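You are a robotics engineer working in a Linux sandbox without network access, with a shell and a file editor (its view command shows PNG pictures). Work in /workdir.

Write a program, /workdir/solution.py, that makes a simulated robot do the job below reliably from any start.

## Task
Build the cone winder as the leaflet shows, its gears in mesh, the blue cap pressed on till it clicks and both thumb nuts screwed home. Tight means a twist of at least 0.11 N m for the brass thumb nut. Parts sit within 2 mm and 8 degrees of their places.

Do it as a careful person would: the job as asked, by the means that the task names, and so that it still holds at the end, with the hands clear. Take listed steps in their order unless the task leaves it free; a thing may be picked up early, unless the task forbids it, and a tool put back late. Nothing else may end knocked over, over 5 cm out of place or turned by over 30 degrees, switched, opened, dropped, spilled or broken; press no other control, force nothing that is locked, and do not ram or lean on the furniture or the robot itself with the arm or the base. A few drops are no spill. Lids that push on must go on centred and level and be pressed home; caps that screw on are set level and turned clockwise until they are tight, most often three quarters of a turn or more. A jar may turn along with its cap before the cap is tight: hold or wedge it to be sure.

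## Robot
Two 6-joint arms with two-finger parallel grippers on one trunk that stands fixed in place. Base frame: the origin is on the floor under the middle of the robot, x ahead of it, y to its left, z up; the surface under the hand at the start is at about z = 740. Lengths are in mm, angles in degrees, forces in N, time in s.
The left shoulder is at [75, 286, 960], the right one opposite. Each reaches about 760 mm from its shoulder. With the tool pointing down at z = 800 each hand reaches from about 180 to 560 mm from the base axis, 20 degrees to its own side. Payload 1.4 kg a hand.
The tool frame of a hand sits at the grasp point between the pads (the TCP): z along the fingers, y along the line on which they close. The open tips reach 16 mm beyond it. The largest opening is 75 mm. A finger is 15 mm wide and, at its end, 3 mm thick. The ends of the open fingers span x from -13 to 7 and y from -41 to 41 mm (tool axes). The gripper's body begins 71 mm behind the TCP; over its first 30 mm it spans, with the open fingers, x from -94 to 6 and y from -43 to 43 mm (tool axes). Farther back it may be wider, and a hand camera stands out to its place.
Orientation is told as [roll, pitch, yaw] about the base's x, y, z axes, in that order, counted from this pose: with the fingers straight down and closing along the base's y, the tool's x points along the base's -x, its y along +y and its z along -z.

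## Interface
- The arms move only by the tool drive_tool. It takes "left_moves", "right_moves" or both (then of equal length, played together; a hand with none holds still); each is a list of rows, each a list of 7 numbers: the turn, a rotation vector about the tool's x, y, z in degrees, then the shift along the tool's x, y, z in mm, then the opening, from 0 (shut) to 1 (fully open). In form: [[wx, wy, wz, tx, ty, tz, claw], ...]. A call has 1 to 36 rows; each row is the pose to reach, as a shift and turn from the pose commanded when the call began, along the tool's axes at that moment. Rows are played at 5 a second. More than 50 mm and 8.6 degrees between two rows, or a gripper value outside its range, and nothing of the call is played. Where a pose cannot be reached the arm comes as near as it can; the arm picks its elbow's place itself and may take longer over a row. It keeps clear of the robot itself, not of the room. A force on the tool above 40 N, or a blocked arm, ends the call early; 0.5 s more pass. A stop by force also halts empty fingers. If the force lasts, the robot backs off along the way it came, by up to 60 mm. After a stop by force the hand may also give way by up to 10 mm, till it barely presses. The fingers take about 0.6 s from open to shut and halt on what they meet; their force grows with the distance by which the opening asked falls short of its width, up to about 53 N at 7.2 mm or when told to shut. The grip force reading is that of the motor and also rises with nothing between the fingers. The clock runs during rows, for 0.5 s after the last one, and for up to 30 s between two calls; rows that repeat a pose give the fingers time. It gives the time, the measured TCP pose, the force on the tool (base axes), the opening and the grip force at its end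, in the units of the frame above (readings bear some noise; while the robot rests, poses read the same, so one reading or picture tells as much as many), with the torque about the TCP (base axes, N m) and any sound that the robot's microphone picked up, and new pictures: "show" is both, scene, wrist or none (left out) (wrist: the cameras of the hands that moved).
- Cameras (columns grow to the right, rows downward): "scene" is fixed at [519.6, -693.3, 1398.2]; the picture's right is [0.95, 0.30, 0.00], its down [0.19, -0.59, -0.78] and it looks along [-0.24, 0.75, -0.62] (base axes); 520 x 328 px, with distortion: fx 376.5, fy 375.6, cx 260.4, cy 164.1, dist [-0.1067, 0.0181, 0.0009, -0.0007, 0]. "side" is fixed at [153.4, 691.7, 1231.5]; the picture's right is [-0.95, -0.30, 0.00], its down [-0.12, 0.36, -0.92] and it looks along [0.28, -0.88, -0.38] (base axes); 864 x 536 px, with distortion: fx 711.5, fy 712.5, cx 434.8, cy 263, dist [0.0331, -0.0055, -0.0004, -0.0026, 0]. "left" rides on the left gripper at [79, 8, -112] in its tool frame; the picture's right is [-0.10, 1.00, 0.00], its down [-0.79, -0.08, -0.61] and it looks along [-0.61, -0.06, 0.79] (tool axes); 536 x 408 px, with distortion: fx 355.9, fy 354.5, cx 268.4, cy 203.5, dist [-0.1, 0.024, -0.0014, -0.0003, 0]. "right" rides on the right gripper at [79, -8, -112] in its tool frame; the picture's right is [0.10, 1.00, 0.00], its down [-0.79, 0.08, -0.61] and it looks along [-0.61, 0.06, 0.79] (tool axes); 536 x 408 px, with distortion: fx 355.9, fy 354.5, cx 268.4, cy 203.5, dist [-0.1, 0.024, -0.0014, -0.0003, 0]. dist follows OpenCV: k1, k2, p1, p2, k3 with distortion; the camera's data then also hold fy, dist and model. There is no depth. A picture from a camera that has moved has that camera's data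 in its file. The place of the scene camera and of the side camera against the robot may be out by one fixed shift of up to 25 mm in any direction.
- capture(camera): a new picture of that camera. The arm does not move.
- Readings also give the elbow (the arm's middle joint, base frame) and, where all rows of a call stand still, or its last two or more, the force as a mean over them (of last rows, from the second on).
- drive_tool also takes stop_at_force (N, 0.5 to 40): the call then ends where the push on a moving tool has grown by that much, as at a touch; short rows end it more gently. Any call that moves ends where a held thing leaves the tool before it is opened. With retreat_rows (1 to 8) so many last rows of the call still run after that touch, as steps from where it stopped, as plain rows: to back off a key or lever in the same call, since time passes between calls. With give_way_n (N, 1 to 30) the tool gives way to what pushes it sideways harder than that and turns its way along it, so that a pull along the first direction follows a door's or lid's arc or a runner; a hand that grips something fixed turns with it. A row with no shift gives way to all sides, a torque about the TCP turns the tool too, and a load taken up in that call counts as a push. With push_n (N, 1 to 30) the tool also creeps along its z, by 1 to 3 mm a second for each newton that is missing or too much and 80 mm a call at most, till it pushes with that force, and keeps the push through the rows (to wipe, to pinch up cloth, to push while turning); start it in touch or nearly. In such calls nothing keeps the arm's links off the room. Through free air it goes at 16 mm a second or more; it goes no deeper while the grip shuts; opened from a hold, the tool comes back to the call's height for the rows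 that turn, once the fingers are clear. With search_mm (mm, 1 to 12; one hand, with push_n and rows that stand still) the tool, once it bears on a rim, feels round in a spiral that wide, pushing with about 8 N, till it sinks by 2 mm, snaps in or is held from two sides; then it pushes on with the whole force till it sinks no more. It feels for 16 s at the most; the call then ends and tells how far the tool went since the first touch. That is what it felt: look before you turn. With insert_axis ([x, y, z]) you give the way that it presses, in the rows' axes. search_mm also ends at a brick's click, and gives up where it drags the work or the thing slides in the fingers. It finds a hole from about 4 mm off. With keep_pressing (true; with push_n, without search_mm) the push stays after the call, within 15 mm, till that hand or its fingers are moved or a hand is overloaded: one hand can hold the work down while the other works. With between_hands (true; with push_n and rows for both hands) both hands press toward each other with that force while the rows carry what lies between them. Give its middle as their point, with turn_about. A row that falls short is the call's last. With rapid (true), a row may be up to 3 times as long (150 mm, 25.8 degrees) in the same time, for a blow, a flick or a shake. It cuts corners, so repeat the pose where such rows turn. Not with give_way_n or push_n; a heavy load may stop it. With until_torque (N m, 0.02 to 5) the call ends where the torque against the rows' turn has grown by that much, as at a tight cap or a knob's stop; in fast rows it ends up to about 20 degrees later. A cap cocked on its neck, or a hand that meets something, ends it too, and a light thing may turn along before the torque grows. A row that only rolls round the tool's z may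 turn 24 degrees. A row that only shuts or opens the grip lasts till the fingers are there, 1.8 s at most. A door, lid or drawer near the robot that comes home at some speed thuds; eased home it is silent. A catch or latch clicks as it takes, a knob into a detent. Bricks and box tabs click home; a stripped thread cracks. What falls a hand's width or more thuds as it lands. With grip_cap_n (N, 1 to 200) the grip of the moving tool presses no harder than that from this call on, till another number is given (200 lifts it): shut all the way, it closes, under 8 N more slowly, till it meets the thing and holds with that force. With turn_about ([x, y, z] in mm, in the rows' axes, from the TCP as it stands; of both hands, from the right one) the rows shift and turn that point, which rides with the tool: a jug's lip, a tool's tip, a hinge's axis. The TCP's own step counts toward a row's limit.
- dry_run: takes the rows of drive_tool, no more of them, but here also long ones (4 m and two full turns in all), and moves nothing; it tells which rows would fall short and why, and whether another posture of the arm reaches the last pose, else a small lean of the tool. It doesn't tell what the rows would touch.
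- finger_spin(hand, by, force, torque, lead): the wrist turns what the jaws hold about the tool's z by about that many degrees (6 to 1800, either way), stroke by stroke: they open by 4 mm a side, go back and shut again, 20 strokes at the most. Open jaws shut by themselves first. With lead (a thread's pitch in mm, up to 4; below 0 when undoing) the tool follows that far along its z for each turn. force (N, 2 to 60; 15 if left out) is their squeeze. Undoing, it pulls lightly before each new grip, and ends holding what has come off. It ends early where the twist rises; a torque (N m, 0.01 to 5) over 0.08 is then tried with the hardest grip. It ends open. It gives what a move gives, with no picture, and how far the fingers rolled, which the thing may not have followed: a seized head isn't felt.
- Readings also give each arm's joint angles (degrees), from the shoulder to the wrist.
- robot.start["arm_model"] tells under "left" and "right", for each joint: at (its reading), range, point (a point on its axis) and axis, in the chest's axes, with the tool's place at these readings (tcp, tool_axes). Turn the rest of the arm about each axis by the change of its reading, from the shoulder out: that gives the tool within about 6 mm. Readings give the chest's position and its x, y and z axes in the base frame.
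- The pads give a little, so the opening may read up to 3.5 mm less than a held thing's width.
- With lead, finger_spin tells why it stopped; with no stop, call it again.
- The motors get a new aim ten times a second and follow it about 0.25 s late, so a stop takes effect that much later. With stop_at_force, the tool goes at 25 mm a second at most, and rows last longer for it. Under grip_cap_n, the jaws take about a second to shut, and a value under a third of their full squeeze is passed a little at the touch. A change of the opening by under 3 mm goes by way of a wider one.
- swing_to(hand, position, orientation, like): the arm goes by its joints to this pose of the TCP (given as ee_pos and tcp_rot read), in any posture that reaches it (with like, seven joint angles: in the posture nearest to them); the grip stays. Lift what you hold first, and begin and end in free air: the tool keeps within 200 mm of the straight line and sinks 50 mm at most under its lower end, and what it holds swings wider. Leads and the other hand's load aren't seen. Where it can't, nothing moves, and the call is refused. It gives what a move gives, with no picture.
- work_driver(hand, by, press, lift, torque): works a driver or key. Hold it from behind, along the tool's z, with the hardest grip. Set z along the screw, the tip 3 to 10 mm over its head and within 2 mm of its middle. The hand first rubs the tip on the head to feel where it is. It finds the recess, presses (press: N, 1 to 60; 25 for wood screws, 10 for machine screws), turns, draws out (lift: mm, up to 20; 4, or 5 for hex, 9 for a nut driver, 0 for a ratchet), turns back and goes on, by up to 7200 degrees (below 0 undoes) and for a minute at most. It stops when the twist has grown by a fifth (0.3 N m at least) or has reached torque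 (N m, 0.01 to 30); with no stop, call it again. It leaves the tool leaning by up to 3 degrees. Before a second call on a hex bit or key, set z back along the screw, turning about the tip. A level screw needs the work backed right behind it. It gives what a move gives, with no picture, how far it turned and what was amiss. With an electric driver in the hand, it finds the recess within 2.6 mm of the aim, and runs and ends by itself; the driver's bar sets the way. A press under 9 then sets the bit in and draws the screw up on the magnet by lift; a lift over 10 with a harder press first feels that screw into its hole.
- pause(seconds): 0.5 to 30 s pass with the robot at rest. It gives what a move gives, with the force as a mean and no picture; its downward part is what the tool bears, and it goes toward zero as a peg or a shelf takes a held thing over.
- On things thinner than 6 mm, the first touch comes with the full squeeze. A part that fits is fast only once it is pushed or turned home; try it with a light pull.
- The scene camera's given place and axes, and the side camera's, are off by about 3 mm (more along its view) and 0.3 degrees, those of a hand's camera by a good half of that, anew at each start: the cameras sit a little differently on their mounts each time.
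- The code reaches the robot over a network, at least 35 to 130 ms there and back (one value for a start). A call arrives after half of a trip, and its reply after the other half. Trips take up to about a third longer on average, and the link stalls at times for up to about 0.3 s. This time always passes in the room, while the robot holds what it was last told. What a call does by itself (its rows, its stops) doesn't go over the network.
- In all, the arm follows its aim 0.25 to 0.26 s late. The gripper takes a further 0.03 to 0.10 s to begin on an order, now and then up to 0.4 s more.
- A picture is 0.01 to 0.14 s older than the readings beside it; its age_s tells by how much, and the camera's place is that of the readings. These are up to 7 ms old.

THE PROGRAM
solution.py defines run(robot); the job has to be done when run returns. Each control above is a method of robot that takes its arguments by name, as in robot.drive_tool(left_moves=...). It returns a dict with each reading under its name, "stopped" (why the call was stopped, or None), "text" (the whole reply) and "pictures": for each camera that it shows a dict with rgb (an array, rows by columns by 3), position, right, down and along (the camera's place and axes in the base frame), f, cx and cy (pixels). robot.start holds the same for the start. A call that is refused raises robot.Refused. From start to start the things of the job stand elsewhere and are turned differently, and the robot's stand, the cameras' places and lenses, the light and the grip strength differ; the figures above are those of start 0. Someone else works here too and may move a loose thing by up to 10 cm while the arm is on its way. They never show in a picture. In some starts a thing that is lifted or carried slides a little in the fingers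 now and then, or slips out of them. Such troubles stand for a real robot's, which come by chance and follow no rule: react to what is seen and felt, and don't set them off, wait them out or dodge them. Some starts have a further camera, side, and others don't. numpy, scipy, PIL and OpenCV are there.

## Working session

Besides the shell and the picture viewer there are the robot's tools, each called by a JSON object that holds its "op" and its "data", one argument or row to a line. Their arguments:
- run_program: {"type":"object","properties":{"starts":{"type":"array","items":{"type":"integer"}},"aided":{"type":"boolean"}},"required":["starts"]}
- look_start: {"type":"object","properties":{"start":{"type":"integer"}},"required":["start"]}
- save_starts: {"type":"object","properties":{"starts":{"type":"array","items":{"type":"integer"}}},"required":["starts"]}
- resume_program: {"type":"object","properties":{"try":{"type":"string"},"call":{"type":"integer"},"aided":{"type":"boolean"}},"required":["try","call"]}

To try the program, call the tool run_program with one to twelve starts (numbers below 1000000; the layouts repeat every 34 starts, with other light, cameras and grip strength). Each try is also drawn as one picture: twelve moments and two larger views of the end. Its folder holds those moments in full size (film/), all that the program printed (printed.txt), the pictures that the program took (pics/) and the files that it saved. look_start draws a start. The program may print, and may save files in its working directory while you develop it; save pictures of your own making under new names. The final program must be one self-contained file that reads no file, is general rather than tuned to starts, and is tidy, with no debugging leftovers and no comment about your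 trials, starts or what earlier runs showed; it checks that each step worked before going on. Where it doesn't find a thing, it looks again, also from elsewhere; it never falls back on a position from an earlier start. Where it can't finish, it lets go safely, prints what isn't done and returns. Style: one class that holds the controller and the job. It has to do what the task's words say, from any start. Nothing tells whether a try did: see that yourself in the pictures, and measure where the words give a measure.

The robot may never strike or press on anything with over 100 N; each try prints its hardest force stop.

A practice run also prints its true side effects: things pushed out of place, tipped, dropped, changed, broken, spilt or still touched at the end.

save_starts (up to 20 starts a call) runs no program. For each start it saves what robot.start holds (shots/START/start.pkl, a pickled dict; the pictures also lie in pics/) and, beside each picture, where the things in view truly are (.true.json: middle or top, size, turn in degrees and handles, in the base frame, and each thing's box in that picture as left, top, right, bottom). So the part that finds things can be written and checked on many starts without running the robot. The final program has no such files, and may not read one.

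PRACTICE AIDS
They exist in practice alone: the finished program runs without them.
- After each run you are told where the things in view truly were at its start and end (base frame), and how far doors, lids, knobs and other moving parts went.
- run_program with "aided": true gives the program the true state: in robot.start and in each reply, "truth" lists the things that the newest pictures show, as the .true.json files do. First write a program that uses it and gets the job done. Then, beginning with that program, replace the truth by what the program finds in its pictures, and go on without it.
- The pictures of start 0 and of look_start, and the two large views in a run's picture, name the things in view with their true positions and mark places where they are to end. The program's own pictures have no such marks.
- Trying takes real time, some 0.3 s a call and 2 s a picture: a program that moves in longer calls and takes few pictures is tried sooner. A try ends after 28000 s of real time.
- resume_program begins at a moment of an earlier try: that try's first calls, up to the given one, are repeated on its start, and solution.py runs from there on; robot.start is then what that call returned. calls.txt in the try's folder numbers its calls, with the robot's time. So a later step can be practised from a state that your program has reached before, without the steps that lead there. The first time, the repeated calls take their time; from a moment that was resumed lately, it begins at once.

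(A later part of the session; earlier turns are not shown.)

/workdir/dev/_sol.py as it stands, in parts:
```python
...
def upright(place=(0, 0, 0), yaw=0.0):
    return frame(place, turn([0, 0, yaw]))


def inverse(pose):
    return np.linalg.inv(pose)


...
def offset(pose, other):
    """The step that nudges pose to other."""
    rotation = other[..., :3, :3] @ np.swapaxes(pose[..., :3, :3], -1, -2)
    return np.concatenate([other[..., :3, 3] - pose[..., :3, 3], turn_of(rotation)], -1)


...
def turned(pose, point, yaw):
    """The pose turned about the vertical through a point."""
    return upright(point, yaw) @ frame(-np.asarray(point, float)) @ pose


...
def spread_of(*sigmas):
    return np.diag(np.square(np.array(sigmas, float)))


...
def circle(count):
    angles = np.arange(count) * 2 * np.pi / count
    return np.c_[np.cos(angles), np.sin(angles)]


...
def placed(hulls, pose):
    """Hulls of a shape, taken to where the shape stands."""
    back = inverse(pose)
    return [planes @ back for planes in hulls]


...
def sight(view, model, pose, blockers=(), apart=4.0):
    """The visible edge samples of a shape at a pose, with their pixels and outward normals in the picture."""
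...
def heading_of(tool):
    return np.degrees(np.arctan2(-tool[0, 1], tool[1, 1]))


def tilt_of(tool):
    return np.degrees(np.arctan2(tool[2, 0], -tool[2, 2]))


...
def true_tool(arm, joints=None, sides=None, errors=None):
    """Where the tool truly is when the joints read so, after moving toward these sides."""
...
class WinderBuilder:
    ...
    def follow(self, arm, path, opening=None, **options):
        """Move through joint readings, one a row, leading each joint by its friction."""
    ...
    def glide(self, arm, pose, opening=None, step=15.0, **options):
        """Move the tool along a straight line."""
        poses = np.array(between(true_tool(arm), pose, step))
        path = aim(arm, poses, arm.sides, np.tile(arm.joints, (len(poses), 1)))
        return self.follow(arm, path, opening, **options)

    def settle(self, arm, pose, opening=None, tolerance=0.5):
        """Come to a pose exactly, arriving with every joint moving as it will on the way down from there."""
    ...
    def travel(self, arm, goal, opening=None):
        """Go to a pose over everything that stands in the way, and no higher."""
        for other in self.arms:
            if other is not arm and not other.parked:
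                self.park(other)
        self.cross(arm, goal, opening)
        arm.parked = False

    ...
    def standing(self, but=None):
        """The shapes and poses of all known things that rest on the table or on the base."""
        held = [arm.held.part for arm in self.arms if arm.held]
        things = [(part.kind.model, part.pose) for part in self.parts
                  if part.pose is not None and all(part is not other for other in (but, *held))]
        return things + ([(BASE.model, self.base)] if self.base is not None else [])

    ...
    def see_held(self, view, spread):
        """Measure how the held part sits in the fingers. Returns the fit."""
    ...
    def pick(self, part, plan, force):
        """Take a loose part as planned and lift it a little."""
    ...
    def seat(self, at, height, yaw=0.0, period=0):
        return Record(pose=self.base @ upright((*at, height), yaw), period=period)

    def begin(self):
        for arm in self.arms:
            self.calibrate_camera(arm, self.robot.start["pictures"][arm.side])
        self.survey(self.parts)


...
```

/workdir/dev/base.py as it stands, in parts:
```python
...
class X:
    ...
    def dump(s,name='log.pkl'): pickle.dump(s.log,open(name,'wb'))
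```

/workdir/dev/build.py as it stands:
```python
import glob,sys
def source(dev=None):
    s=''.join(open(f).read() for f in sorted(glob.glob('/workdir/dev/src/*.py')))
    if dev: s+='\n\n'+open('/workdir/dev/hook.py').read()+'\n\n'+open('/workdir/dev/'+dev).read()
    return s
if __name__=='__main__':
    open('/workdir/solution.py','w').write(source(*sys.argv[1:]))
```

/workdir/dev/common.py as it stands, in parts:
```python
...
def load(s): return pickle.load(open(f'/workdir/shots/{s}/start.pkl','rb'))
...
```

```bash
cd /workdir/dev; cat > hook.py <<'E'
import pickle, time, os, traceback, base64, zlib
np.set_printoptions(precision=1, suppress=True, linewidth=200)


class Proxy:
    def __init__(s, robot, owner):
        s.r, s.o, s.start, s.Refused, s.n, s.log = robot, owner, robot.start, robot.Refused, 0, []

    def __getattr__(s, name):
        def call(**kw):
            s.o.flush()
            r = getattr(s.r, name)(**kw)
            s.n += 1
            s.log.append((name, kw, r))
            if 'truth' in r: s.o.truth = r['truth']
            if 'time' in r:
                s.o.t = r['time']
                extra = [l for l in r['text'].split('\n') if not l.startswith(('time', 'left_', 'right_', 'chest', 'left joints', 'right joints', 'truth'))]
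                if extra or r.get('stopped'): s.o.note('  ROBOT', r.get('stopped'), extra)
            return r
        return call


class Dev(WinderBuilder):
    def __init__(s, robot):
        s.pending, s.count, s.t, s.truth, s.t0 = None, 0, 0, [], time.time()
        s.file = open('log.txt', 'w')
        super().__init__(Proxy(robot, s))

    def note(s, *things):
        text = ' '.join('%.2f' % t if isinstance(t, (float, np.floating)) else str(t) for t in things)
        s.file.write('[%d %.0f/%.0f] %s\n' % (s.robot.n, s.t, time.time() - s.t0, text)); s.file.flush()

    def look(s, arm, *a, **k):
        v = super().look(arm, *a, **k)
        s.count += 1; s.pending = v; f = getattr(v, 'base_fit', None)
        s.note('  look', s.count, arm.side[0], v.tool[:3, 3], 'h%.1f t%.1f' % (heading_of(v.tool), tilt_of(v.tool)),
               *(('base', v.on_base, f.support, int(f.count), offset(s.base, f.pose), 'sd', np.sqrt(np.diag(f.spread))[:3]) if f else ()))
        return v

    def flush(s):
        v, s.pending = s.pending, None
        if v is None: return
        im = cv2.resize(v.smooth, None, fx=2, fy=2, interpolation=cv2.INTER_CUBIC)
        im = np.clip(255 * (np.maximum(im, 0) / 255.) ** .7, 0, 255).astype(np.uint8)
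        things = [(m, p, (0, 255, 255)) for m, p in s.standing()]
        if v.arm.held: things.append((v.arm.held.part.kind.model, v.tool @ v.arm.held.pose, (255, 0, 255)))
        for m, p, col in things:
            others = [h for mm, pp, _ in things if pp is not p for h in placed(mm.hulls, pp)]
            for u in sight(v, m, p, others).pixels: cv2.circle(im, tuple(np.int32(np.round(u * 2 + .5))), 1, col, -1)
        im = np.ascontiguousarray(im[::-1, ::-1, ::-1]); cv2.putText(im, str(s.count), (5, 30), 0, 1, (0, 0, 255), 2)
        cv2.imwrite('v%03d.jpg' % s.count, im)

    def true_of(s, kind):
        key = {'small gear': 'small', 'brass gear': 'brass g', 'large gear': 'large', 'crank': 'crank', 'cone plate': 'cone p', 'blue cap': 'blue', 'cone': 'winding', 'thumb nut': 'brass t', 'yarn guide': 'yarn'}[kind.name]
        return [(t['centre'], t['yaw'], t['tilt'], t['foot_top_z']) for t in s.truth if t['name'].startswith(key)]

    def checkpoint(s, name):
        state = {k: v for k, v in s.__dict__.items() if k not in ('robot', 'file', 'pending', 'reply', 't0', 'truth')}
        kinds = [p.kind for p in s.parts]
        for p in s.parts: p.kind = None
        pickle.dump(state, open('ck_%s.pkl' % name, 'wb'))
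        for p, k in zip(s.parts, kinds): p.kind = k
        s.note('CHECKPOINT', name)

    def restore(s, path):
        s.__dict__.update(pickle.load(open(path, 'rb')))
        for p, k in zip(s.parts, KINDS): p.kind = k

    def part(s, kind):
        return next(p for p in s.parts if p.kind is kind and not p.seated)


def run(robot):
    w = Dev(robot)
    try:
        experiment(w)
    except Exception:
        print(traceback.format_exc()[-1500:]); w.note(traceback.format_exc())
    w.flush()
    pickle.dump((robot.start, w.robot.log), open('log.pkl', 'wb'))
E
cat > x1.py <<'E'
def experiment(w):
    w.note(os.getcwd(), os.path.exists('/workdir/dev/x1.py'), os.cpu_count())
    w.begin()
    for p in w.parts: w.note(p.kind.name, None if p.pose is None else offset(np.eye(4), p.pose))
    w.note(w.base[:3,3]); w.checkpoint('survey')
    part = w.part(SMALL_GEAR); seat = w.seat(SPINDLE.at, WASHER + 10)
    plan = w.plan(part, seat, SPINDLE.top - WASHER + 10); arm = plan.arm
    w.note('plan', arm.side, plan.tilt, plan.first, plan.last, plan.cost)
    w.pick(part, plan, 20)
    def tool_for(h, dx=0, dy=0):
        p = w.base @ upright((SPINDLE.at[0] + dx, SPINDLE.at[1] + dy, h))
        t = p @ inverse(arm.held.pose)
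        return turned(t, p[:3, 3], plan.last - heading_of(t))
    w.travel(arm, tool_for(SPINDLE.top + 15, -110)); v = w.look(arm); w.note(w.see_held(v, spread_of(.7, .7, .7, 1, 1.5, 2)).support, offset(np.eye(4), v.tool @ arm.held.pose), w.true_of(SMALL_GEAR))
    w.travel(arm, tool_for(SPINDLE.top + 15)); w.settle(arm, tool_for(SPINDLE.top + 12)); v = w.look(arm); w.note(w.see_held(v, spread_of(.7, .7, .7, 1, 1.5, 2)).support, offset(np.eye(4), v.tool @ arm.held.pose), w.true_of(SMALL_GEAR))
    w.checkpoint('hover')
    def state(tag):
        r = w.reply; w.note(tag, 'foot', offset(w.base @ upright((*SPINDLE.at, SPINDLE.top)), true_tool(arm) @ arm.held.pose)[:5], 'F', r[arm.side + '_force'], 'gap', arm.gap)
    for dx, dy in ((0, 0), (1.2, 0), (-1.2, 0), (0, 1.2), (0, -1.2), (2.4, 0), (-2.4, 0), (0, 2.4), (0, -2.4)):
        w.note('TRIAL', dx, dy)
        n = w.robot.n; w.settle(arm, tool_for(SPINDLE.top + 4, dx, dy), tolerance=.4); state('settled in %d' % (w.robot.n - n))
        top = true_tool(arm)
        for d in (8, 16):
            w.follow(arm, [aim(arm, tool_for(SPINDLE.top + 4 - k, dx, dy), arm.sides, arm.joints) for k in np.linspace(d - 6, d, 4)]); state('down %d' % d)
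        v = w.look(arm, True); w.note(w.true_of(SMALL_GEAR))
        w.glide(arm, tool_for(SPINDLE.top + 12, dx, dy), step=6); state('up')
        v = w.look(arm); old = arm.held.pose; w.see_held(v, spread_of(.7, .7, .7, 1, 1.5, 2)); w.note('slid', offset(v.tool @ old, v.tool @ arm.held.pose))
E
python build.py x1.py; cd ..; python -c "import solution"
```

```text
(no output)
```

{"op": "run_program", "data": {
  "starts": [0],
  "aided": true
}}

```text
start 0: the program ran to its end; ended at 189 s after 113 calls; force stops 0; side effects: winder pinion is still touched; picture: runs/006_start0/film.png
truly, at the start (base frame, mm): large gear wheel middle [471.0, 161.0, 763.0], turned -103.0 degrees; brass gear wheel middle [479.0, -189.0, 749.0], turned -75.0 degrees; small gear wheel middle [411.0, -185.0, 762.0], turned -79.0 degrees; crank handle middle [365.0, 159.0, 766.0], turned -115.0 degrees; cone plate middle [288.0, -140.0, 746.0], turned -59.0 degrees; winding cone middle [353.0, -243.0, 770.0], turned -81.0 degrees; yarn guide middle [451.0, -284.0, 787.0], turned -124.0 degrees; brass thumb nut middle [374.0, 85.0, 747.0], turned -90.0 degrees; brass thumb nut middle [275.0, 32.0, 747.0], turned -57.0 degrees; blue cap middle [246.0, 96.0, 747.0], turned -71.0 degrees; black peg middle [380.0, 265.0, 761.0], turned -90.0 degrees; black peg middle [420.0, 265.0, 761.0], turned -90.0 degrees; black peg middle [380.0, 305.0, 761.0], turned -90.0 degrees; black peg middle [460.0, 265.0, 761.0], turned -90.0 degrees; black peg middle [420.0, 305.0, 761.0], turned -90.0 degrees; black peg middle [380.0, 345.0, 761.0], turned -90.0 degrees
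truly, at the end (base frame, mm): large gear wheel middle [471.0, 161.0, 763.0], turned -103.0 degrees; brass gear wheel middle [479.0, -189.0, 749.0], turned -75.0 degrees; small gear wheel middle [459.0, -74.0, 904.0], turned -69.0 degrees; crank handle middle [365.0, 159.0, 766.0], turned -115.0 degrees; cone plate middle [288.0, -140.0, 746.0], turned -59.0 degrees; winding cone middle [353.0, -243.0, 770.0], turned -81.0 degrees; yarn guide middle [451.0, -284.0, 787.0], turned -124.0 degrees; brass thumb nut middle [374.0, 85.0, 747.0], turned -90.0 degrees; brass thumb nut middle [275.0, 32.0, 747.0], turned -57.0 degrees; blue cap middle [246.0, 96.0, 747.0], turned -71.0 degrees; black peg middle [380.0, 305.0, 761.0], turned -90.0 degrees; black peg middle [380.0, 265.0, 761.0], turned -90.0 degrees; black peg middle [420.0, 305.0, 761.0], turned -90.0 degrees; leaflet middle [705.0, -81.0, 873.0], turned -86.0 degrees; black peg middle [420.0, 265.0, 761.0], turned -90.0 degrees; black peg middle [460.0, 305.0, 761.0], turned -90.0 degrees
```

```bash
cd /workdir; cat runs/006_start0/log.txt; ls runs/006_start0 | head -50
```

```text
[0 0/0] /workdir/runs/006_start0 True 2
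[3 5/8]   look 1 r [ 392.  -120.7  949.9] h25.5 t-3.8 base True 0.74 130 [10.6 -2.8  3.3 -0.5 -1.6  0.7] sd [0.3 0.3 0.6]
[6 14/18]   look 2 l [375.   74.3 960.1] h-35.8 t-9.6 base True 0.81 141 [11.9 -8.5  1.2  0.1 -0.7  1. ] sd [0.3 0.3 0.6]
[8 38/50]   look 3 l [285.5 139.7 943.3] h-34.1 t-0.0 base True 0.81 18 [-0.4 -0.9  0.6 -0.1 -0.  -0. ] sd [0.6 0.4 0.8]
[11 48/64]   look 4 r [ 309.7 -211.5  939.6] h16.9 t5.0 base True 0.81 82 [ 0.  -2.  -1.8 -0.2  0.   0. ] sd [0.4 0.5 0.7]
[13 52/69]   look 5 r [ 416.8 -248.1  954.1] h6.9 t-5.4 base True 0.67 96 [-0.8 -2.8 -1.5 -0.2 -0.1  0. ] sd [0.2 0.4 0.5]
[15 54/72]   look 6 r [265.6 -71.  942.7] h34.9 t0.4 base True 0.75 78 [ 1.   1.8  1.   0.3 -0.1 -0.1] sd [0.5 0.2 0.6]
[15 54/72] large gear [463.5 170.9 740.    0.    0.    5.5]
[15 54/72] blue cap [237.  103.1 740.    0.    0.    0. ]
[15 54/72] cone plate [ 279.4 -127.5  740.     0.     0.    31.6]
[15 54/72] brass gear [ 472.  -181.5  740.     0.     0.    15. ]
[15 54/72] crank [ 346.8  147.7  740.     0.     0.  -114.8]
[15 54/72] yarn guide [ 444.3 -275.6  740.     0.     0.    54.5]
[15 54/72] small gear [ 403.9 -177.3  740.     0.     0.    10.3]
[15 54/72] cone [ 347.2 -233.9  740.     0.     0.     0. ]
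[15 54/72] thumb nut [267.8  38.9 740.    0.    0.   -0. ]
[15 54/72] thumb nut [367.9  93.6 740.    0.    0.    0. ]
[15 54/72] [458.7 -19.  740. ]
[15 54/72] CHECKPOINT survey
[15 54/73] plan right 30.00 0.00 0.00 1.80
[17 59/78]   look 7 r [ 400.6 -173.9  828.8] h0.5 t-29.9 base True 0.60 89 [-1.6 -0.3  0.9  0.1 -0.   0. ] sd [0.4 0.3 0.3]
[23 68/86]   look 8 r [ 398.2 -176.2  781.8] h0.1 t-30.0 base True 0.63 71 [-0.8  0.5 -0.  -0.  -0.1  0. ] sd [0.5 0.3 0.2]
[23 68/86] at grip 0.62 [ 1.3 -1.3 -0.9 -0.1 -0.  -0.1]
[26 72/91]   look 9 r [ 395.  -177.7  796.8] h-0.6 t-28.8 base True 0.64 82 [ 1.1 -0.3  0.5  0.  -0.  -0.1] sd [0.4 0.3 0.2]
[26 72/91] held 21.60 0.35 [-0.1  1.   0.1 -0.3  0.5  0.7]
[28 74/95]   look 10 r [339.6 -62.3 927.8] h0.1 t-29.5 base True 0.77 146 [ 1.2 -1.1  0.3 -0.  -0.  -0.1] sd [0.3 0.1 0.3]
[28 74/95] 0.35 [344.5 -62.6 885.7   0.    1.   11.8] [([353.0, -69.0, 908.0], -79.0, 0, [886.0, 929.0])]
[33 81/106]   look 11 r [453.  -63.4 928.1] h0.0 t-30.5 base True 0.69 39 [-0.9 -1.  -0.7 -0.   0.2 -0. ] sd [0.3 0.2 0.5]
[33 81/106] 0.33 [458.6 -63.3 886.    0.6   1.5  12.6] [([467.0, -71.0, 908.0], -79.0, 1, [886.0, 930.0])]
[33 81/106] CHECKPOINT hover
[33 81/106] TRIAL 0 0
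[37 90/116] settled in 4 foot [-2.  -0.   4.  -0.1  0.2] F [0.4, -0.2, -0.5] gap 21.60
[38 91/118] down 8 foot [-1.5  0.5 -4.2 -0.2  0.1] F [0.3, 0.1, 0.4] gap 21.70
[39 92/120] down 16 foot [ -0.8   0.1 -10.9  -0.   -0. ] F [1.9, 1.4, 0.4] gap 21.70
[40 92/121]   look 12 r [450.9 -64.  903.9] h-0.2 t-32.1 base True 0.65 46 [-1.   0.8  0.2  0.1  0.1  0.1] sd [0.4 0.2 0.7]
[40 92/121] [([465.0, -72.0, 885.0], -79.0, 1, [863.0, 907.0])]
[41 94/123] up foot [-1.6 -1.2 11.8 -0.2  0.1] F [-1.5, -1.1, -3.4] gap 21.70
[42 94/124]   look 13 r [450.1 -64.8 927.4] h-0.3 t-31.9 base True 0.72 41 [-0.4 -0.   0.1  0.1  0.   0. ] sd [0.3 0.2 0.4]
[42 94/124] slid [ 0.4  0.   0.5 -0.4  1.4  0.5]
[42 94/124] TRIAL 1.20 0
[46 102/133] settled in 4 foot [ 2.2  0.1  3.3 -0.2 -0.1] F [1.3, -0.4, 0.1] gap 21.70
[47 104/135] down 8 foot [ 7.2  2.8  0.6  0.1 -1.4] F [-2.4, -1.2, 1.5] gap 20.60
[48 106/137] down 16 foot [ 9.7  4.  -0.4  0.3 -2.1] F [0.7, 1.1, 3.8] gap 20.60
[49 106/139]   look 14 r [458.1 -60.5 915.2] h0.7 t-35.7 base True 0.70 24 [-0.5  0.4 -0.7  0.2  0.1 -0.1] sd [0.9 0.5 1.3]
[49 106/139] [([472.0, -68.0, 896.0], -68.0, 8, [872.0, 921.0])]
[50 107/141] up foot [-0.2 -0.3 10.2 -0.3  0.3] F [-2.1, -1.0, -2.3] gap 20.60
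[51 107/142]   look 15 r [450.4 -64.  926.7] h0.5 t-33.2 base True 0.70 32 [-0.1  0.1  0.1  0.1  0.   0. ] sd [0.3 0.2 0.5]
[51 107/142] slid [0. 0. 0. 0. 0. 0.]
[51 107/142] TRIAL -1.20 0
[55 115/153] settled in 4 foot [-0.4 -0.4  4.7 -0.1  0. ] F [-0.3, -2.3, 0.7] gap 20.60
[56 116/156] down 8 foot [ 3.2  2.4  1.2  0.4 -1. ] F [-1.5, -0.8, 1.5] gap 20.60
[57 118/157] down 16 foot [ 7.5  3.4  0.3  0.5 -2.2] F [0.6, 1.1, 4.9] gap 20.60
[58 118/158]   look 16 r [455.6 -60.3 915.9] h-0.1 t-35.7 base True 0.68 25 [-0.3  0.3 -0.9  0.3  0.1  0. ] sd [0.9 0.5 1.3]
[58 118/158] [([470.0, -68.0, 897.0], -69.0, 8, [872.0, 921.0])]
[59 120/160] up foot [-2.2 -0.4 10.7 -0.4  0.1] F [-2.4, -1.4, -3.0] gap 20.60
[60 120/162]   look 17 r [447.7 -64.1 925.7] h-0.1 t-33.4 base True 0.71 36 [ 0.  -0.3 -0.   0.   0.  -0. ] sd [0.3 0.2 0.4]
[60 120/162] slid [0. 0. 0. 0. 0. 0.]
[60 120/162] TRIAL 0 1.20
[64 127/171] settled in 4 foot [-0.3  1.7  6.1  0.1  0.3] F [0.6, 0.3, 0.0] gap 20.60
[65 128/173] down 8 foot [ 4.7  3.3  0.6  0.2 -1.2] F [1.1, -0.5, 1.3] gap 20.60
[66 130/175] down 16 foot [ 9.2  5.  -0.2  0.4 -2.6] F [-0.6, 1.0, 4.3] gap 20.60
[67 130/176]   look 18 r [457.4 -59.3 915.5] h-0.7 t-36.0 base True 0.68 22 [-0.5  0.1 -1.1  0.2  0.1  0.1] sd [1.  0.5 1.3]
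[67 130/176] [([471.0, -67.0, 897.0], -69.0, 7, [872.0, 921.0])]
[68 132/177] up foot [-1.   1.6  8.9 -0.3 -0.1] F [0.5, 0.5, -1.9] gap 20.60
[69 132/178]   look 19 r [449.  -62.5 923.6] h-0.5 t-33.6 base True 0.69 36 [-0.1  0.3  0.2  0.1 -0.  -0. ] sd [0.3 0.2 0.4]
[69 132/179] slid [-0.  -0.  -0.2  0.2  0.5  0.8]
[69 132/179] TRIAL 0 -1.20
[73 139/189] settled in 4 foot [ 1.6 -0.3  6.4  0.2 -0.4] F [0.7, 0.3, -0.6] gap 20.60
[74 141/191] down 8 foot [ 2.8 -0.5  0.6  0.1 -0.6] F [0.9, -0.6, 1.7] gap 20.60
[75 142/194] down 16 foot [ 4.8 -0.5 -8.6 -0.1 -1.1] F [1.2, 0.8, 2.1] gap 20.60
[76 142/195]   look 20 r [454.  -63.9 907.3] h-0.4 t-35.0 base True 0.68 40 [-0.3  0.1 -1.   0.2  0.   0.1] sd [0.7 0.3 1.1]
[76 142/195] [([468.0, -72.0, 888.0], -69.0, 8, [863.0, 913.0])]
[77 144/197] up foot [-1.3 -2.6  8.5 -0.5  0.5] F [-0.3, -0.3, -2.3] gap 20.60
[78 144/198]   look 21 r [448.3 -65.8 923.7] h-0.2 t-33.6 base True 0.69 37 [ 0.2 -0.5  0.  -0.  -0.  -0. ] sd [0.3 0.2 0.4]
[78 144/198] slid [ 0.   0.  -0.1  0.2  1.   1.8]
[78 144/198] TRIAL 2.40 0
[81 149/206] settled in 3 foot [ 2.1  0.   3.7 -0.1  0.2] F [0.1, 0.2, 0.4] gap 20.60
[82 151/207] down 8 foot [ 5.3  0.6 -1.5  0.1 -1. ] F [0.6, 0.3, 0.3] gap 20.60
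[83 152/210] down 16 foot [ 5.   0.1 -9.2 -0.1 -0.9] F [-0.4, 0.6, 0.1] gap 20.60
[84 152/211]   look 22 r [453.3 -63.9 906.4] h-0.4 t-35.8 base True 0.69 40 [-0.3  0.3 -0.6  0.2  0.1  0.1] sd [0.9 0.4 1.2]
[84 152/211] [([467.0, -72.0, 887.0], -69.0, 8, [863.0, 912.0])]
[85 154/213] up foot [ 0.4 -0.8  9.7 -0.2 -0. ] F [0.7, 0.0, -2.1] gap 20.60
[86 154/214]   look 23 r [449.2 -64.7 924.7] h-0.1 t-34.9 base True 0.68 28 [ 0.1 -0.   0.2  0.  -0.   0. ] sd [0.4 0.2 0.4]
[86 154/214] slid [ 0.3  0.  -0.1  0.6  0.9  1. ]
[86 154/214] TRIAL -2.40 0
[90 161/225] settled in 4 foot [-1.8 -0.6  5.4 -0.1 -0.1] F [-0.1, 0.8, 0.3] gap 20.60
[91 162/227] down 8 foot [-0.   1.9  0.5  0.2 -0.7] F [0.4, -0.3, 1.2] gap 20.60
[92 164/229] down 16 foot [ 4.5  4.3 -0.4  0.5 -2. ] F [0.2, 0.7, 4.2] gap 20.60
[93 164/230]   look 24 r [451.4 -59.9 915.4] h-0.3 t-37.9 base True 0.70 23 [-0.9  0.4 -1.5  0.1  0.2  0.1] sd [0.9 0.5 1.3]
[93 164/230] [([466.0, -68.0, 897.0], -69.0, 6, [873.0, 921.0])]
[94 165/231] up foot [-3.3 -1.2 10.3 -0.3  0.2] F [-1.3, -2.5, -3.2] gap 20.60
[95 165/232]   look 25 r [445. -63. 927.] h-0.1 t-35.7 base True 0.71 29 [ 0.5 -0.4  0.2  0.  -0.  -0. ] sd [0.4 0.2 0.4]
[95 165/232] slid [ 0.1 -0.2 -0.1 -0.3  2.2  1.9]
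[95 165/232] TRIAL 0 2.40
[99 173/243] settled in 4 foot [ 0.6  2.1  4.2 -0.  -0. ] F [1.1, 0.6, 0.3] gap 20.60
[100 174/245] down 8 foot [ 1.9  3.2  0.   0.3 -0.8] F [-1.5, -1.1, 1.0] gap 20.60
[101 176/247] down 16 foot [ 6.9  5.6 -0.6  0.6 -2.3] F [0.9, 0.0, 3.2] gap 20.60
[102 176/248]   look 26 r [451.7 -58.8 913.5] h-0.4 t-40.1 base False 0.67 12 [-1.3  0.4 -1.2  0.   0.1  0.1] sd [1.1 0.7 1.5]
[102 176/248] [([468.0, -67.0, 897.0], -69.0, 3, [874.0, 920.0])]
[103 177/249] up foot [-1.3  1.2  8.8 -0.3  0.1] F [-0.3, -0.6, -2.8] gap 20.60
[104 177/250]   look 27 r [444.9 -62.3 923.6] h-0.7 t-38.1 base True 0.69 22 [-0.3  0.1  0.   0.   0.   0. ] sd [0.4 0.2 0.5]
[104 177/250] slid [-0.1 -0.  -0.1 -0.5  1.1  0.7]
[104 177/250] TRIAL 0 -2.40
[108 184/262] settled in 4 foot [ 0.2 -3.4  5.2 -0.2 -0. ] F [0.3, 0.8, -0.9] gap 20.60
[109 186/264] down 8 foot [ 2.1 -0.1  0.1  0.3 -0.6] F [0.9, -0.3, 0.5] gap 20.60
[110 187/265] down 16 foot [ 6.9  2.6 -0.7  0.7 -2. ] F [-0.3, -0.3, 2.9] gap 20.60
[111 187/266]   look 28 r [451.  -62.1 913.6] h-0.2 t-40.9 base False 0.63 10 [-0.6 -0.1  0.   0.  -0.   0. ] sd [1.3 0.8 3.1]
[111 187/266] [([467.0, -70.0, 897.0], -69.0, 2, [874.0, 920.0])]
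[112 188/268] up foot [-1.7 -1.8  7.6 -0.2  0.2] F [0.6, 0.0, -2.9] gap 20.60
[113 188/270]   look 29 r [444.2 -66.  922.3] h-0.0 t-39.0 base True 0.69 20 [-0.6  0.5 -0.1  0.   0.   0. ] sd [0.4 0.2 0.5]
[113 188/270] slid [-0.1 -0.  -0.  -0.2  0.2  0.3]
calls.txt
ck_hover.pkl
ck_survey.pkl
film
film.png
log.pkl
log.txt
pics
printed.txt
solution.py
v001.jpg
v002.jpg
v003.jpg
v004.jpg
v005.jpg
v006.jpg
v007.jpg
v008.jpg
v009.jpg
v010.jpg
v011.jpg
v012.jpg
v013.jpg
v014.jpg
v015.jpg
v016.jpg
v017.jpg
v018.jpg
v019.jpg
v020.jpg
v021.jpg
v022.jpg
v023.jpg
v024.jpg
v025.jpg
v026.jpg
v027.jpg
v028.jpg
v029.jpg
```

```bash
cd /workdir/dev; ls -la . src; wc -l src/*; cat src/a_geometry.py
```

```text
.:
total 340
drwxr-xr-x 3 agent agent  4096 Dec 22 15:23 .
drwxr-xr-x 8 agent agent  4096 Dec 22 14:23 ..
-rw-r--r-- 1 agent agent 55929 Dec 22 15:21 _sol.py
-rw-r--r-- 1 agent agent  5512 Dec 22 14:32 ba.pkl
-rw-r--r-- 1 agent agent  6961 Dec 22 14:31 ba.py
-rw-r--r-- 1 agent agent  5585 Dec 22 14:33 ba2.pkl
-rw-r--r-- 1 agent agent  2023 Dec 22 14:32 ba2.py
-rw-r--r-- 1 agent agent  1639 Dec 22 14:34 base.py
-rw-r--r-- 1 agent agent  1596 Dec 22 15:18 bases.pkl
-rw-r--r-- 1 agent agent   322 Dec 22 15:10 build.py
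-rw-r--r-- 1 agent agent  2112 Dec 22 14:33 cal.py
-rw-r--r-- 1 agent agent   559 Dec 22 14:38 cal0.pkl
-rw-r--r-- 1 agent agent  1259 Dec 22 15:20 cal2.py
-rw-r--r-- 1 agent agent  2622 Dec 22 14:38 calq.py
-rw-r--r-- 1 agent agent  1461 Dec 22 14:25 common.py
-rw-r--r-- 1 agent agent  3125 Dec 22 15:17 d0.txt
-rw-r--r-- 1 agent agent  3116 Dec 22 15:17 d1.txt
-rw-r--r-- 1 agent agent 65097 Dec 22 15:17 det0.pkl
-rw-r--r-- 1 agent agent 81723 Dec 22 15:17 det1.pkl
-rw-r--r-- 1 agent agent  1425 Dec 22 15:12 detect.py
-rw-r--r-- 1 agent agent  4437 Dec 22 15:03 dims.py
-rw-r--r-- 1 agent agent  3641 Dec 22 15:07 fing.py
-rw-r--r-- 1 agent agent  3774 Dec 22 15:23 hook.py
-rw-r--r-- 1 agent agent  1211 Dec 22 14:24 kin.py
-rw-r--r-- 1 agent agent   954 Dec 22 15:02 lag.py
-rw-r--r-- 1 agent agent  1202 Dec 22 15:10 lib.py
-rw-r--r-- 1 agent agent  1637 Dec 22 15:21 planall.py
drwxr-xr-x 2 agent agent  4096 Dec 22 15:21 src
-rw-r--r-- 1 agent agent  1176 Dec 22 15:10 tones.py
-rw-r--r-- 1 agent agent 14015 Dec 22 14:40 vis.py
-rw-r--r-- 1 agent agent  2146 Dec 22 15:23 x1.py

src:
total 68
drwxr-xr-x 2 agent agent  4096 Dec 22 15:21 .
drwxr-xr-x 3 agent agent  4096 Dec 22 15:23 ..
-rw-r--r-- 1 agent agent 10433 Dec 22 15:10 a_geometry.py
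-rw-r--r-- 1 agent agent 11162 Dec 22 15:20 b_pictures.py
-rw-r--r-- 1 agent agent  7606 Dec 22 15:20 c_models.py
-rw-r--r-- 1 agent agent  6499 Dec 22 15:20 d_arms.py
-rw-r--r-- 1 agent agent 20229 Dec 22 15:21 e_job.py
  247 src/a_geometry.py
  207 src/b_pictures.py
  153 src/c_models.py
  130 src/d_arms.py
  374 src/e_job.py
 1111 total
"""Builds the cone winder with two soft arms, guided by the cameras on the hands.

Lengths are in mm and angles in degrees. Poses are 4 x 4 matrices in the robot's base frame.
"""
from types import SimpleNamespace as Record

import cv2
import numpy as np
from scipy.spatial import ConvexHull


# ---------------------------------------------------------------- rigid motions

def turn(vector):
    """Rotation matrix of a rotation vector."""
    return cv2.Rodrigues(np.radians(np.asarray(vector, float)))[0]


def turn_of(matrix):
    """Rotation vectors of rotation matrices."""
    axis = (matrix[..., [2, 0, 1], [1, 2, 0]] - matrix[..., [1, 2, 0], [2, 0, 1]]) / 2
    sine = np.linalg.norm(axis, axis=-1, keepdims=True)
    cosine = (np.trace(matrix, axis1=-2, axis2=-1)[..., None] - 1) / 2
    return axis / np.maximum(sine, 1e-12) * np.degrees(np.arctan2(sine, cosine))


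def frame(place=(0, 0, 0), axes=None):
    pose = np.eye(4)
    pose[:3, 3] = place
    if axes is not None:
        left, _, right = np.linalg.svd(axes)
        pose[:3, :3] = left @ right
    return pose


def upright(place=(0, 0, 0), yaw=0.0):
    return frame(place, turn([0, 0, yaw]))


def inverse(pose):
    return np.linalg.inv(pose)


def carry(pose, points):
    return np.asarray(points, float) @ pose[:3, :3].T + pose[:3, 3]


def nudge(pose, step):
    """The pose shifted by step[:3] and turned about its own origin by step[3:], along the outer axes."""
    return frame(pose[:3, 3] + step[:3], turn(step[3:]) @ pose[:3, :3])


def offset(pose, other):
    """The step that nudges pose to other."""
    rotation = other[..., :3, :3] @ np.swapaxes(pose[..., :3, :3], -1, -2)
    return np.concatenate([other[..., :3, 3] - pose[..., :3, 3], turn_of(rotation)], -1)


def raised(pose, height):
    return frame((0, 0, height)) @ pose


def turned(pose, point, yaw):
    """The pose turned about the vertical through a point."""
    return upright(point, yaw) @ frame(-np.asarray(point, float)) @ pose


def yaw_of(pose):
    return np.degrees(np.arctan2(pose[1, 0] - pose[0, 1], pose[0, 0] + pose[1, 1]))


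def lean_of(pose):
    return np.degrees(np.arccos(np.clip(pose[2, 2], -1, 1)))


def wrap(angle, period=360.0):
    return (angle + period / 2) % period - period / 2


def spread_of(*sigmas):
    return np.diag(np.square(np.array(sigmas, float)))


# ---------------------------------------------------------------- shapes

def circle(count):
    angles = np.arange(count) * 2 * np.pi / count
    return np.c_[np.cos(angles), np.sin(angles)]


def hull(points):
    """Half spaces, as rows (normal, offset), whose meet is the convex hull of the points."""
    return np.unique(ConvexHull(points).equations.round(4), axis=0)


def prism(foot, top, low, high):
    return np.r_[np.c_[foot, np.full(len(foot), low)], np.c_[top, np.full(len(top), high)]]


def drum(radius, low, high, top=None, at=(0, 0), rims=(True, True), sign=0, trust=1.0):
    """An upright cylinder or cone. sign tells if it is redder (1) or less red (-1) than what lies around it."""
    top = radius if top is None else top
    return Record(kind="drum", radius=radius, top=top, low=low, high=high, at=np.array(at, float), rims=rims, sign=sign,
                  trust=trust, corners=prism(at + radius * circle(14), at + top * circle(14), low, high))


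def block(half_x, half_y, low, high, at=(0, 0), rounded=False, sign=0, trust=1.0):
    """An upright box. A rounded one shows no edges but its silhouette."""
    outline = np.array(at, float) + np.array([[1, -1], [1, 1], [-1, 1], [-1, -1]]) * [half_x, half_y]
    return Record(kind="block", half=np.array([half_x, half_y]), at=np.array(at, float), outline=outline, low=low,
                  high=high, rounded=rounded, sign=sign, trust=trust, corners=prism(outline, outline, low, high))


def teeth(count, flank, high):
    """A gear rim with a tooth along x. flank lists the radius and half width of a tooth from its root to its tip."""
    side = np.array([(radius, -half) for radius, half in flank] + flank[::-1])
    outline = np.vstack([side @ turn([0, 0, 360 * k / count])[:2, :2].T for k in range(count)])
    root = flank[0][0] * circle(14)
    return Record(kind="teeth", outline=outline, radius=flank[-1][0], top=flank[-1][0], at=np.zeros(2), low=0.0,
                  high=high, rounded=False, sign=0, trust=1.0, corners=prism(root, root, 0, high))


def mark(solid):
    """Only the top outline of a solid: a hole's mouth or a flat patch."""
    solid.corners = None
    return solid


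def line(points, outward):
    """A free edge through the points."""
    points = np.array(points, float)
    return Record(kind="line", points=points, outward=np.tile(outward, (len(points) - 1, 1)), sign=0, trust=1.0,
                  corners=None)


def shape(*solids):
    return Record(solids=solids, hulls=[hull(solid.corners) for solid in solids if solid.corners is not None])


def strokes(starts, ends, outward, spacing, sign):
    """Sample straight edges. Each row holds a point, its tangent, the outward direction and the sign."""
    lengths = np.linalg.norm(ends - starts, axis=1)
    counts = np.maximum(np.round(lengths / spacing), 1).astype(int)
    index = np.repeat(np.arange(len(starts)), counts)
    share = (np.arange(len(index)) - np.repeat(np.cumsum(counts) - counts, counts) + 0.5) / counts[index]
    along = (ends - starts)[index]
    return np.c_[starts[index] + along * share[:, None], along / counts[index, None], outward[index],
                 np.broadcast_to(sign, len(starts))[index]]


def drum_edges(solid, eye, spacing):
    toward = eye[:2] - solid.at
    distance = max(np.linalg.norm(toward), 1e-6)
    bulk = solid.corners is not None
    taper = (solid.top - solid.radius) / max(solid.high - solid.low, 1e-6)
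    limit = (solid.radius + taper * (eye[2] - solid.low)) / distance
    rows = []
    for radius, height, shown, open_to_eye in ((solid.radius, solid.low, solid.rims[0] and bulk, eye[2] < solid.low),
                                               (solid.top, solid.high, solid.rims[1], eye[2] > solid.high)):
        if shown:
            out = circle(max(10, int(2 * np.pi * radius / spacing)))
            facing = (out @ toward / distance > limit) & bulk
            flat = np.zeros(len(out))
            along = out[:, ::-1] * [-1, 1] * 2 * np.pi * radius / len(out)
            rim = np.c_[solid.at + radius * out, flat + height, along, flat, out, flat,
                        np.where(facing & open_to_eye, 0, solid.sign)]
            rows.append(rim[facing | open_to_eye])
    if bulk and abs(limit) < 1:
        angles = np.arctan2(toward[1], toward[0]) + np.array([-1, 1]) * np.arccos(limit)
        out = np.c_[np.cos(angles), np.sin(angles)]
        ends = prism(solid.at + solid.radius * out, solid.at + solid.top * out, solid.low, solid.high)
        rows.append(strokes(ends[:2], ends[2:], np.c_[out, [0, 0]], spacing, solid.sign))
    return rows


def outline_edges(solid, eye, spacing):
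    here, after = solid.outline, np.roll(solid.outline, -1, axis=0)
    out = np.c_[after[:, 1] - here[:, 1], here[:, 0] - after[:, 0], np.zeros(len(here))]
    out /= np.linalg.norm(out, axis=1)[:, None]
    facing = (((eye[:2] - here) * out[:, :2]).sum(1) > 0) & (solid.corners is not None)
    low, high = np.split(prism(here, here, solid.low, solid.high), 2)
    rows = []
    for level, open_to_eye in ((high, eye[2] > solid.high), (low, eye[2] < solid.low and solid.corners is not None)):
        shown = facing ^ open_to_eye if solid.rounded else facing | open_to_eye
        if open_to_eye or solid.kind == "block":
            sign = np.where(facing & open_to_eye, 0, solid.sign)
            rows.append(strokes(level[shown], np.roll(level, -1, axis=0)[shown], out[shown], spacing, sign[shown]))
    if solid.kind == "block" and not solid.rounded:
        before = np.roll(facing, 1)
        seen = facing | before
        back = np.where(facing[:, None], np.roll(out, 1, axis=0), out)
        rows.append(strokes(low[seen], high[seen], back[seen], spacing, np.where(facing & before, 0, solid.sign)[seen]))
    return rows


def hidden(points, eye, hulls, skin=0.0):
    """Which of the points have one of the hulls, grown by skin, between them and the eye."""
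    covered = np.zeros(len(points), bool)
    for planes in hulls:
        near = points @ planes[:, :3].T + planes[:, 3] - skin
        far = planes[:, :3] @ eye + planes[:, 3] - skin
        close = ~((near > 0) & (far > 0)).any(1)
        if close.any():
            near = near[close]
            crossing = near / np.where(np.abs(near - far) < 1e-9, 1e-9, near - far)
            covered[close] |= np.where(near > 0, crossing, 0).max(1) < np.where(far > 0, crossing, 1).min(1)
    return covered


def edges(model, eye, spacing):
    """The edge samples of a shape that an eye (in the shape's own frame) sees, each with its solid's trust."""
    rows = [np.zeros((0, 11))]
    for solid in model.solids:
        if solid.kind == "line":
            found = [strokes(solid.points[:-1], solid.points[1:], solid.outward, spacing, solid.sign)]
        else:
            found = (drum_edges if solid.kind == "drum" else outline_edges)(solid, eye, spacing)
        rows += [np.c_[some, np.full(len(some), solid.trust)] for some in found]
    rows = np.vstack(rows)
    return rows[~hidden(rows[:, :3], eye, model.hulls, -0.3)]


def placed(hulls, pose):
    """Hulls of a shape, taken to where the shape stands."""
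    back = inverse(pose)
    return [planes @ back for planes in hulls]


def distance_over(model, points):
    """How far points (in an upright shape's frame) stay from the shape and from all that lies under it."""
    least = np.full(points.shape[:-1], np.inf)
    for solid in model.solids:
        if solid.corners is None:
            continue
        flat = points[..., :2] - solid.at
        if solid.kind == "block":
            beyond = np.abs(flat) - solid.half
            aside = np.linalg.norm(np.maximum(beyond, 0), axis=-1) + np.minimum(beyond.max(-1), 0)
        else:
            radius = np.interp(points[..., 2], (solid.low, solid.high), (solid.radius, solid.top))
            aside = np.hypot(flat[..., 0], flat[..., 1]) - radius
        above = points[..., 2] - solid.high
        outside = np.hypot(np.maximum(aside, 0), np.maximum(above, 0))
        least = np.minimum(least, outside + np.minimum(np.maximum(aside, above), 0))
    return least
```

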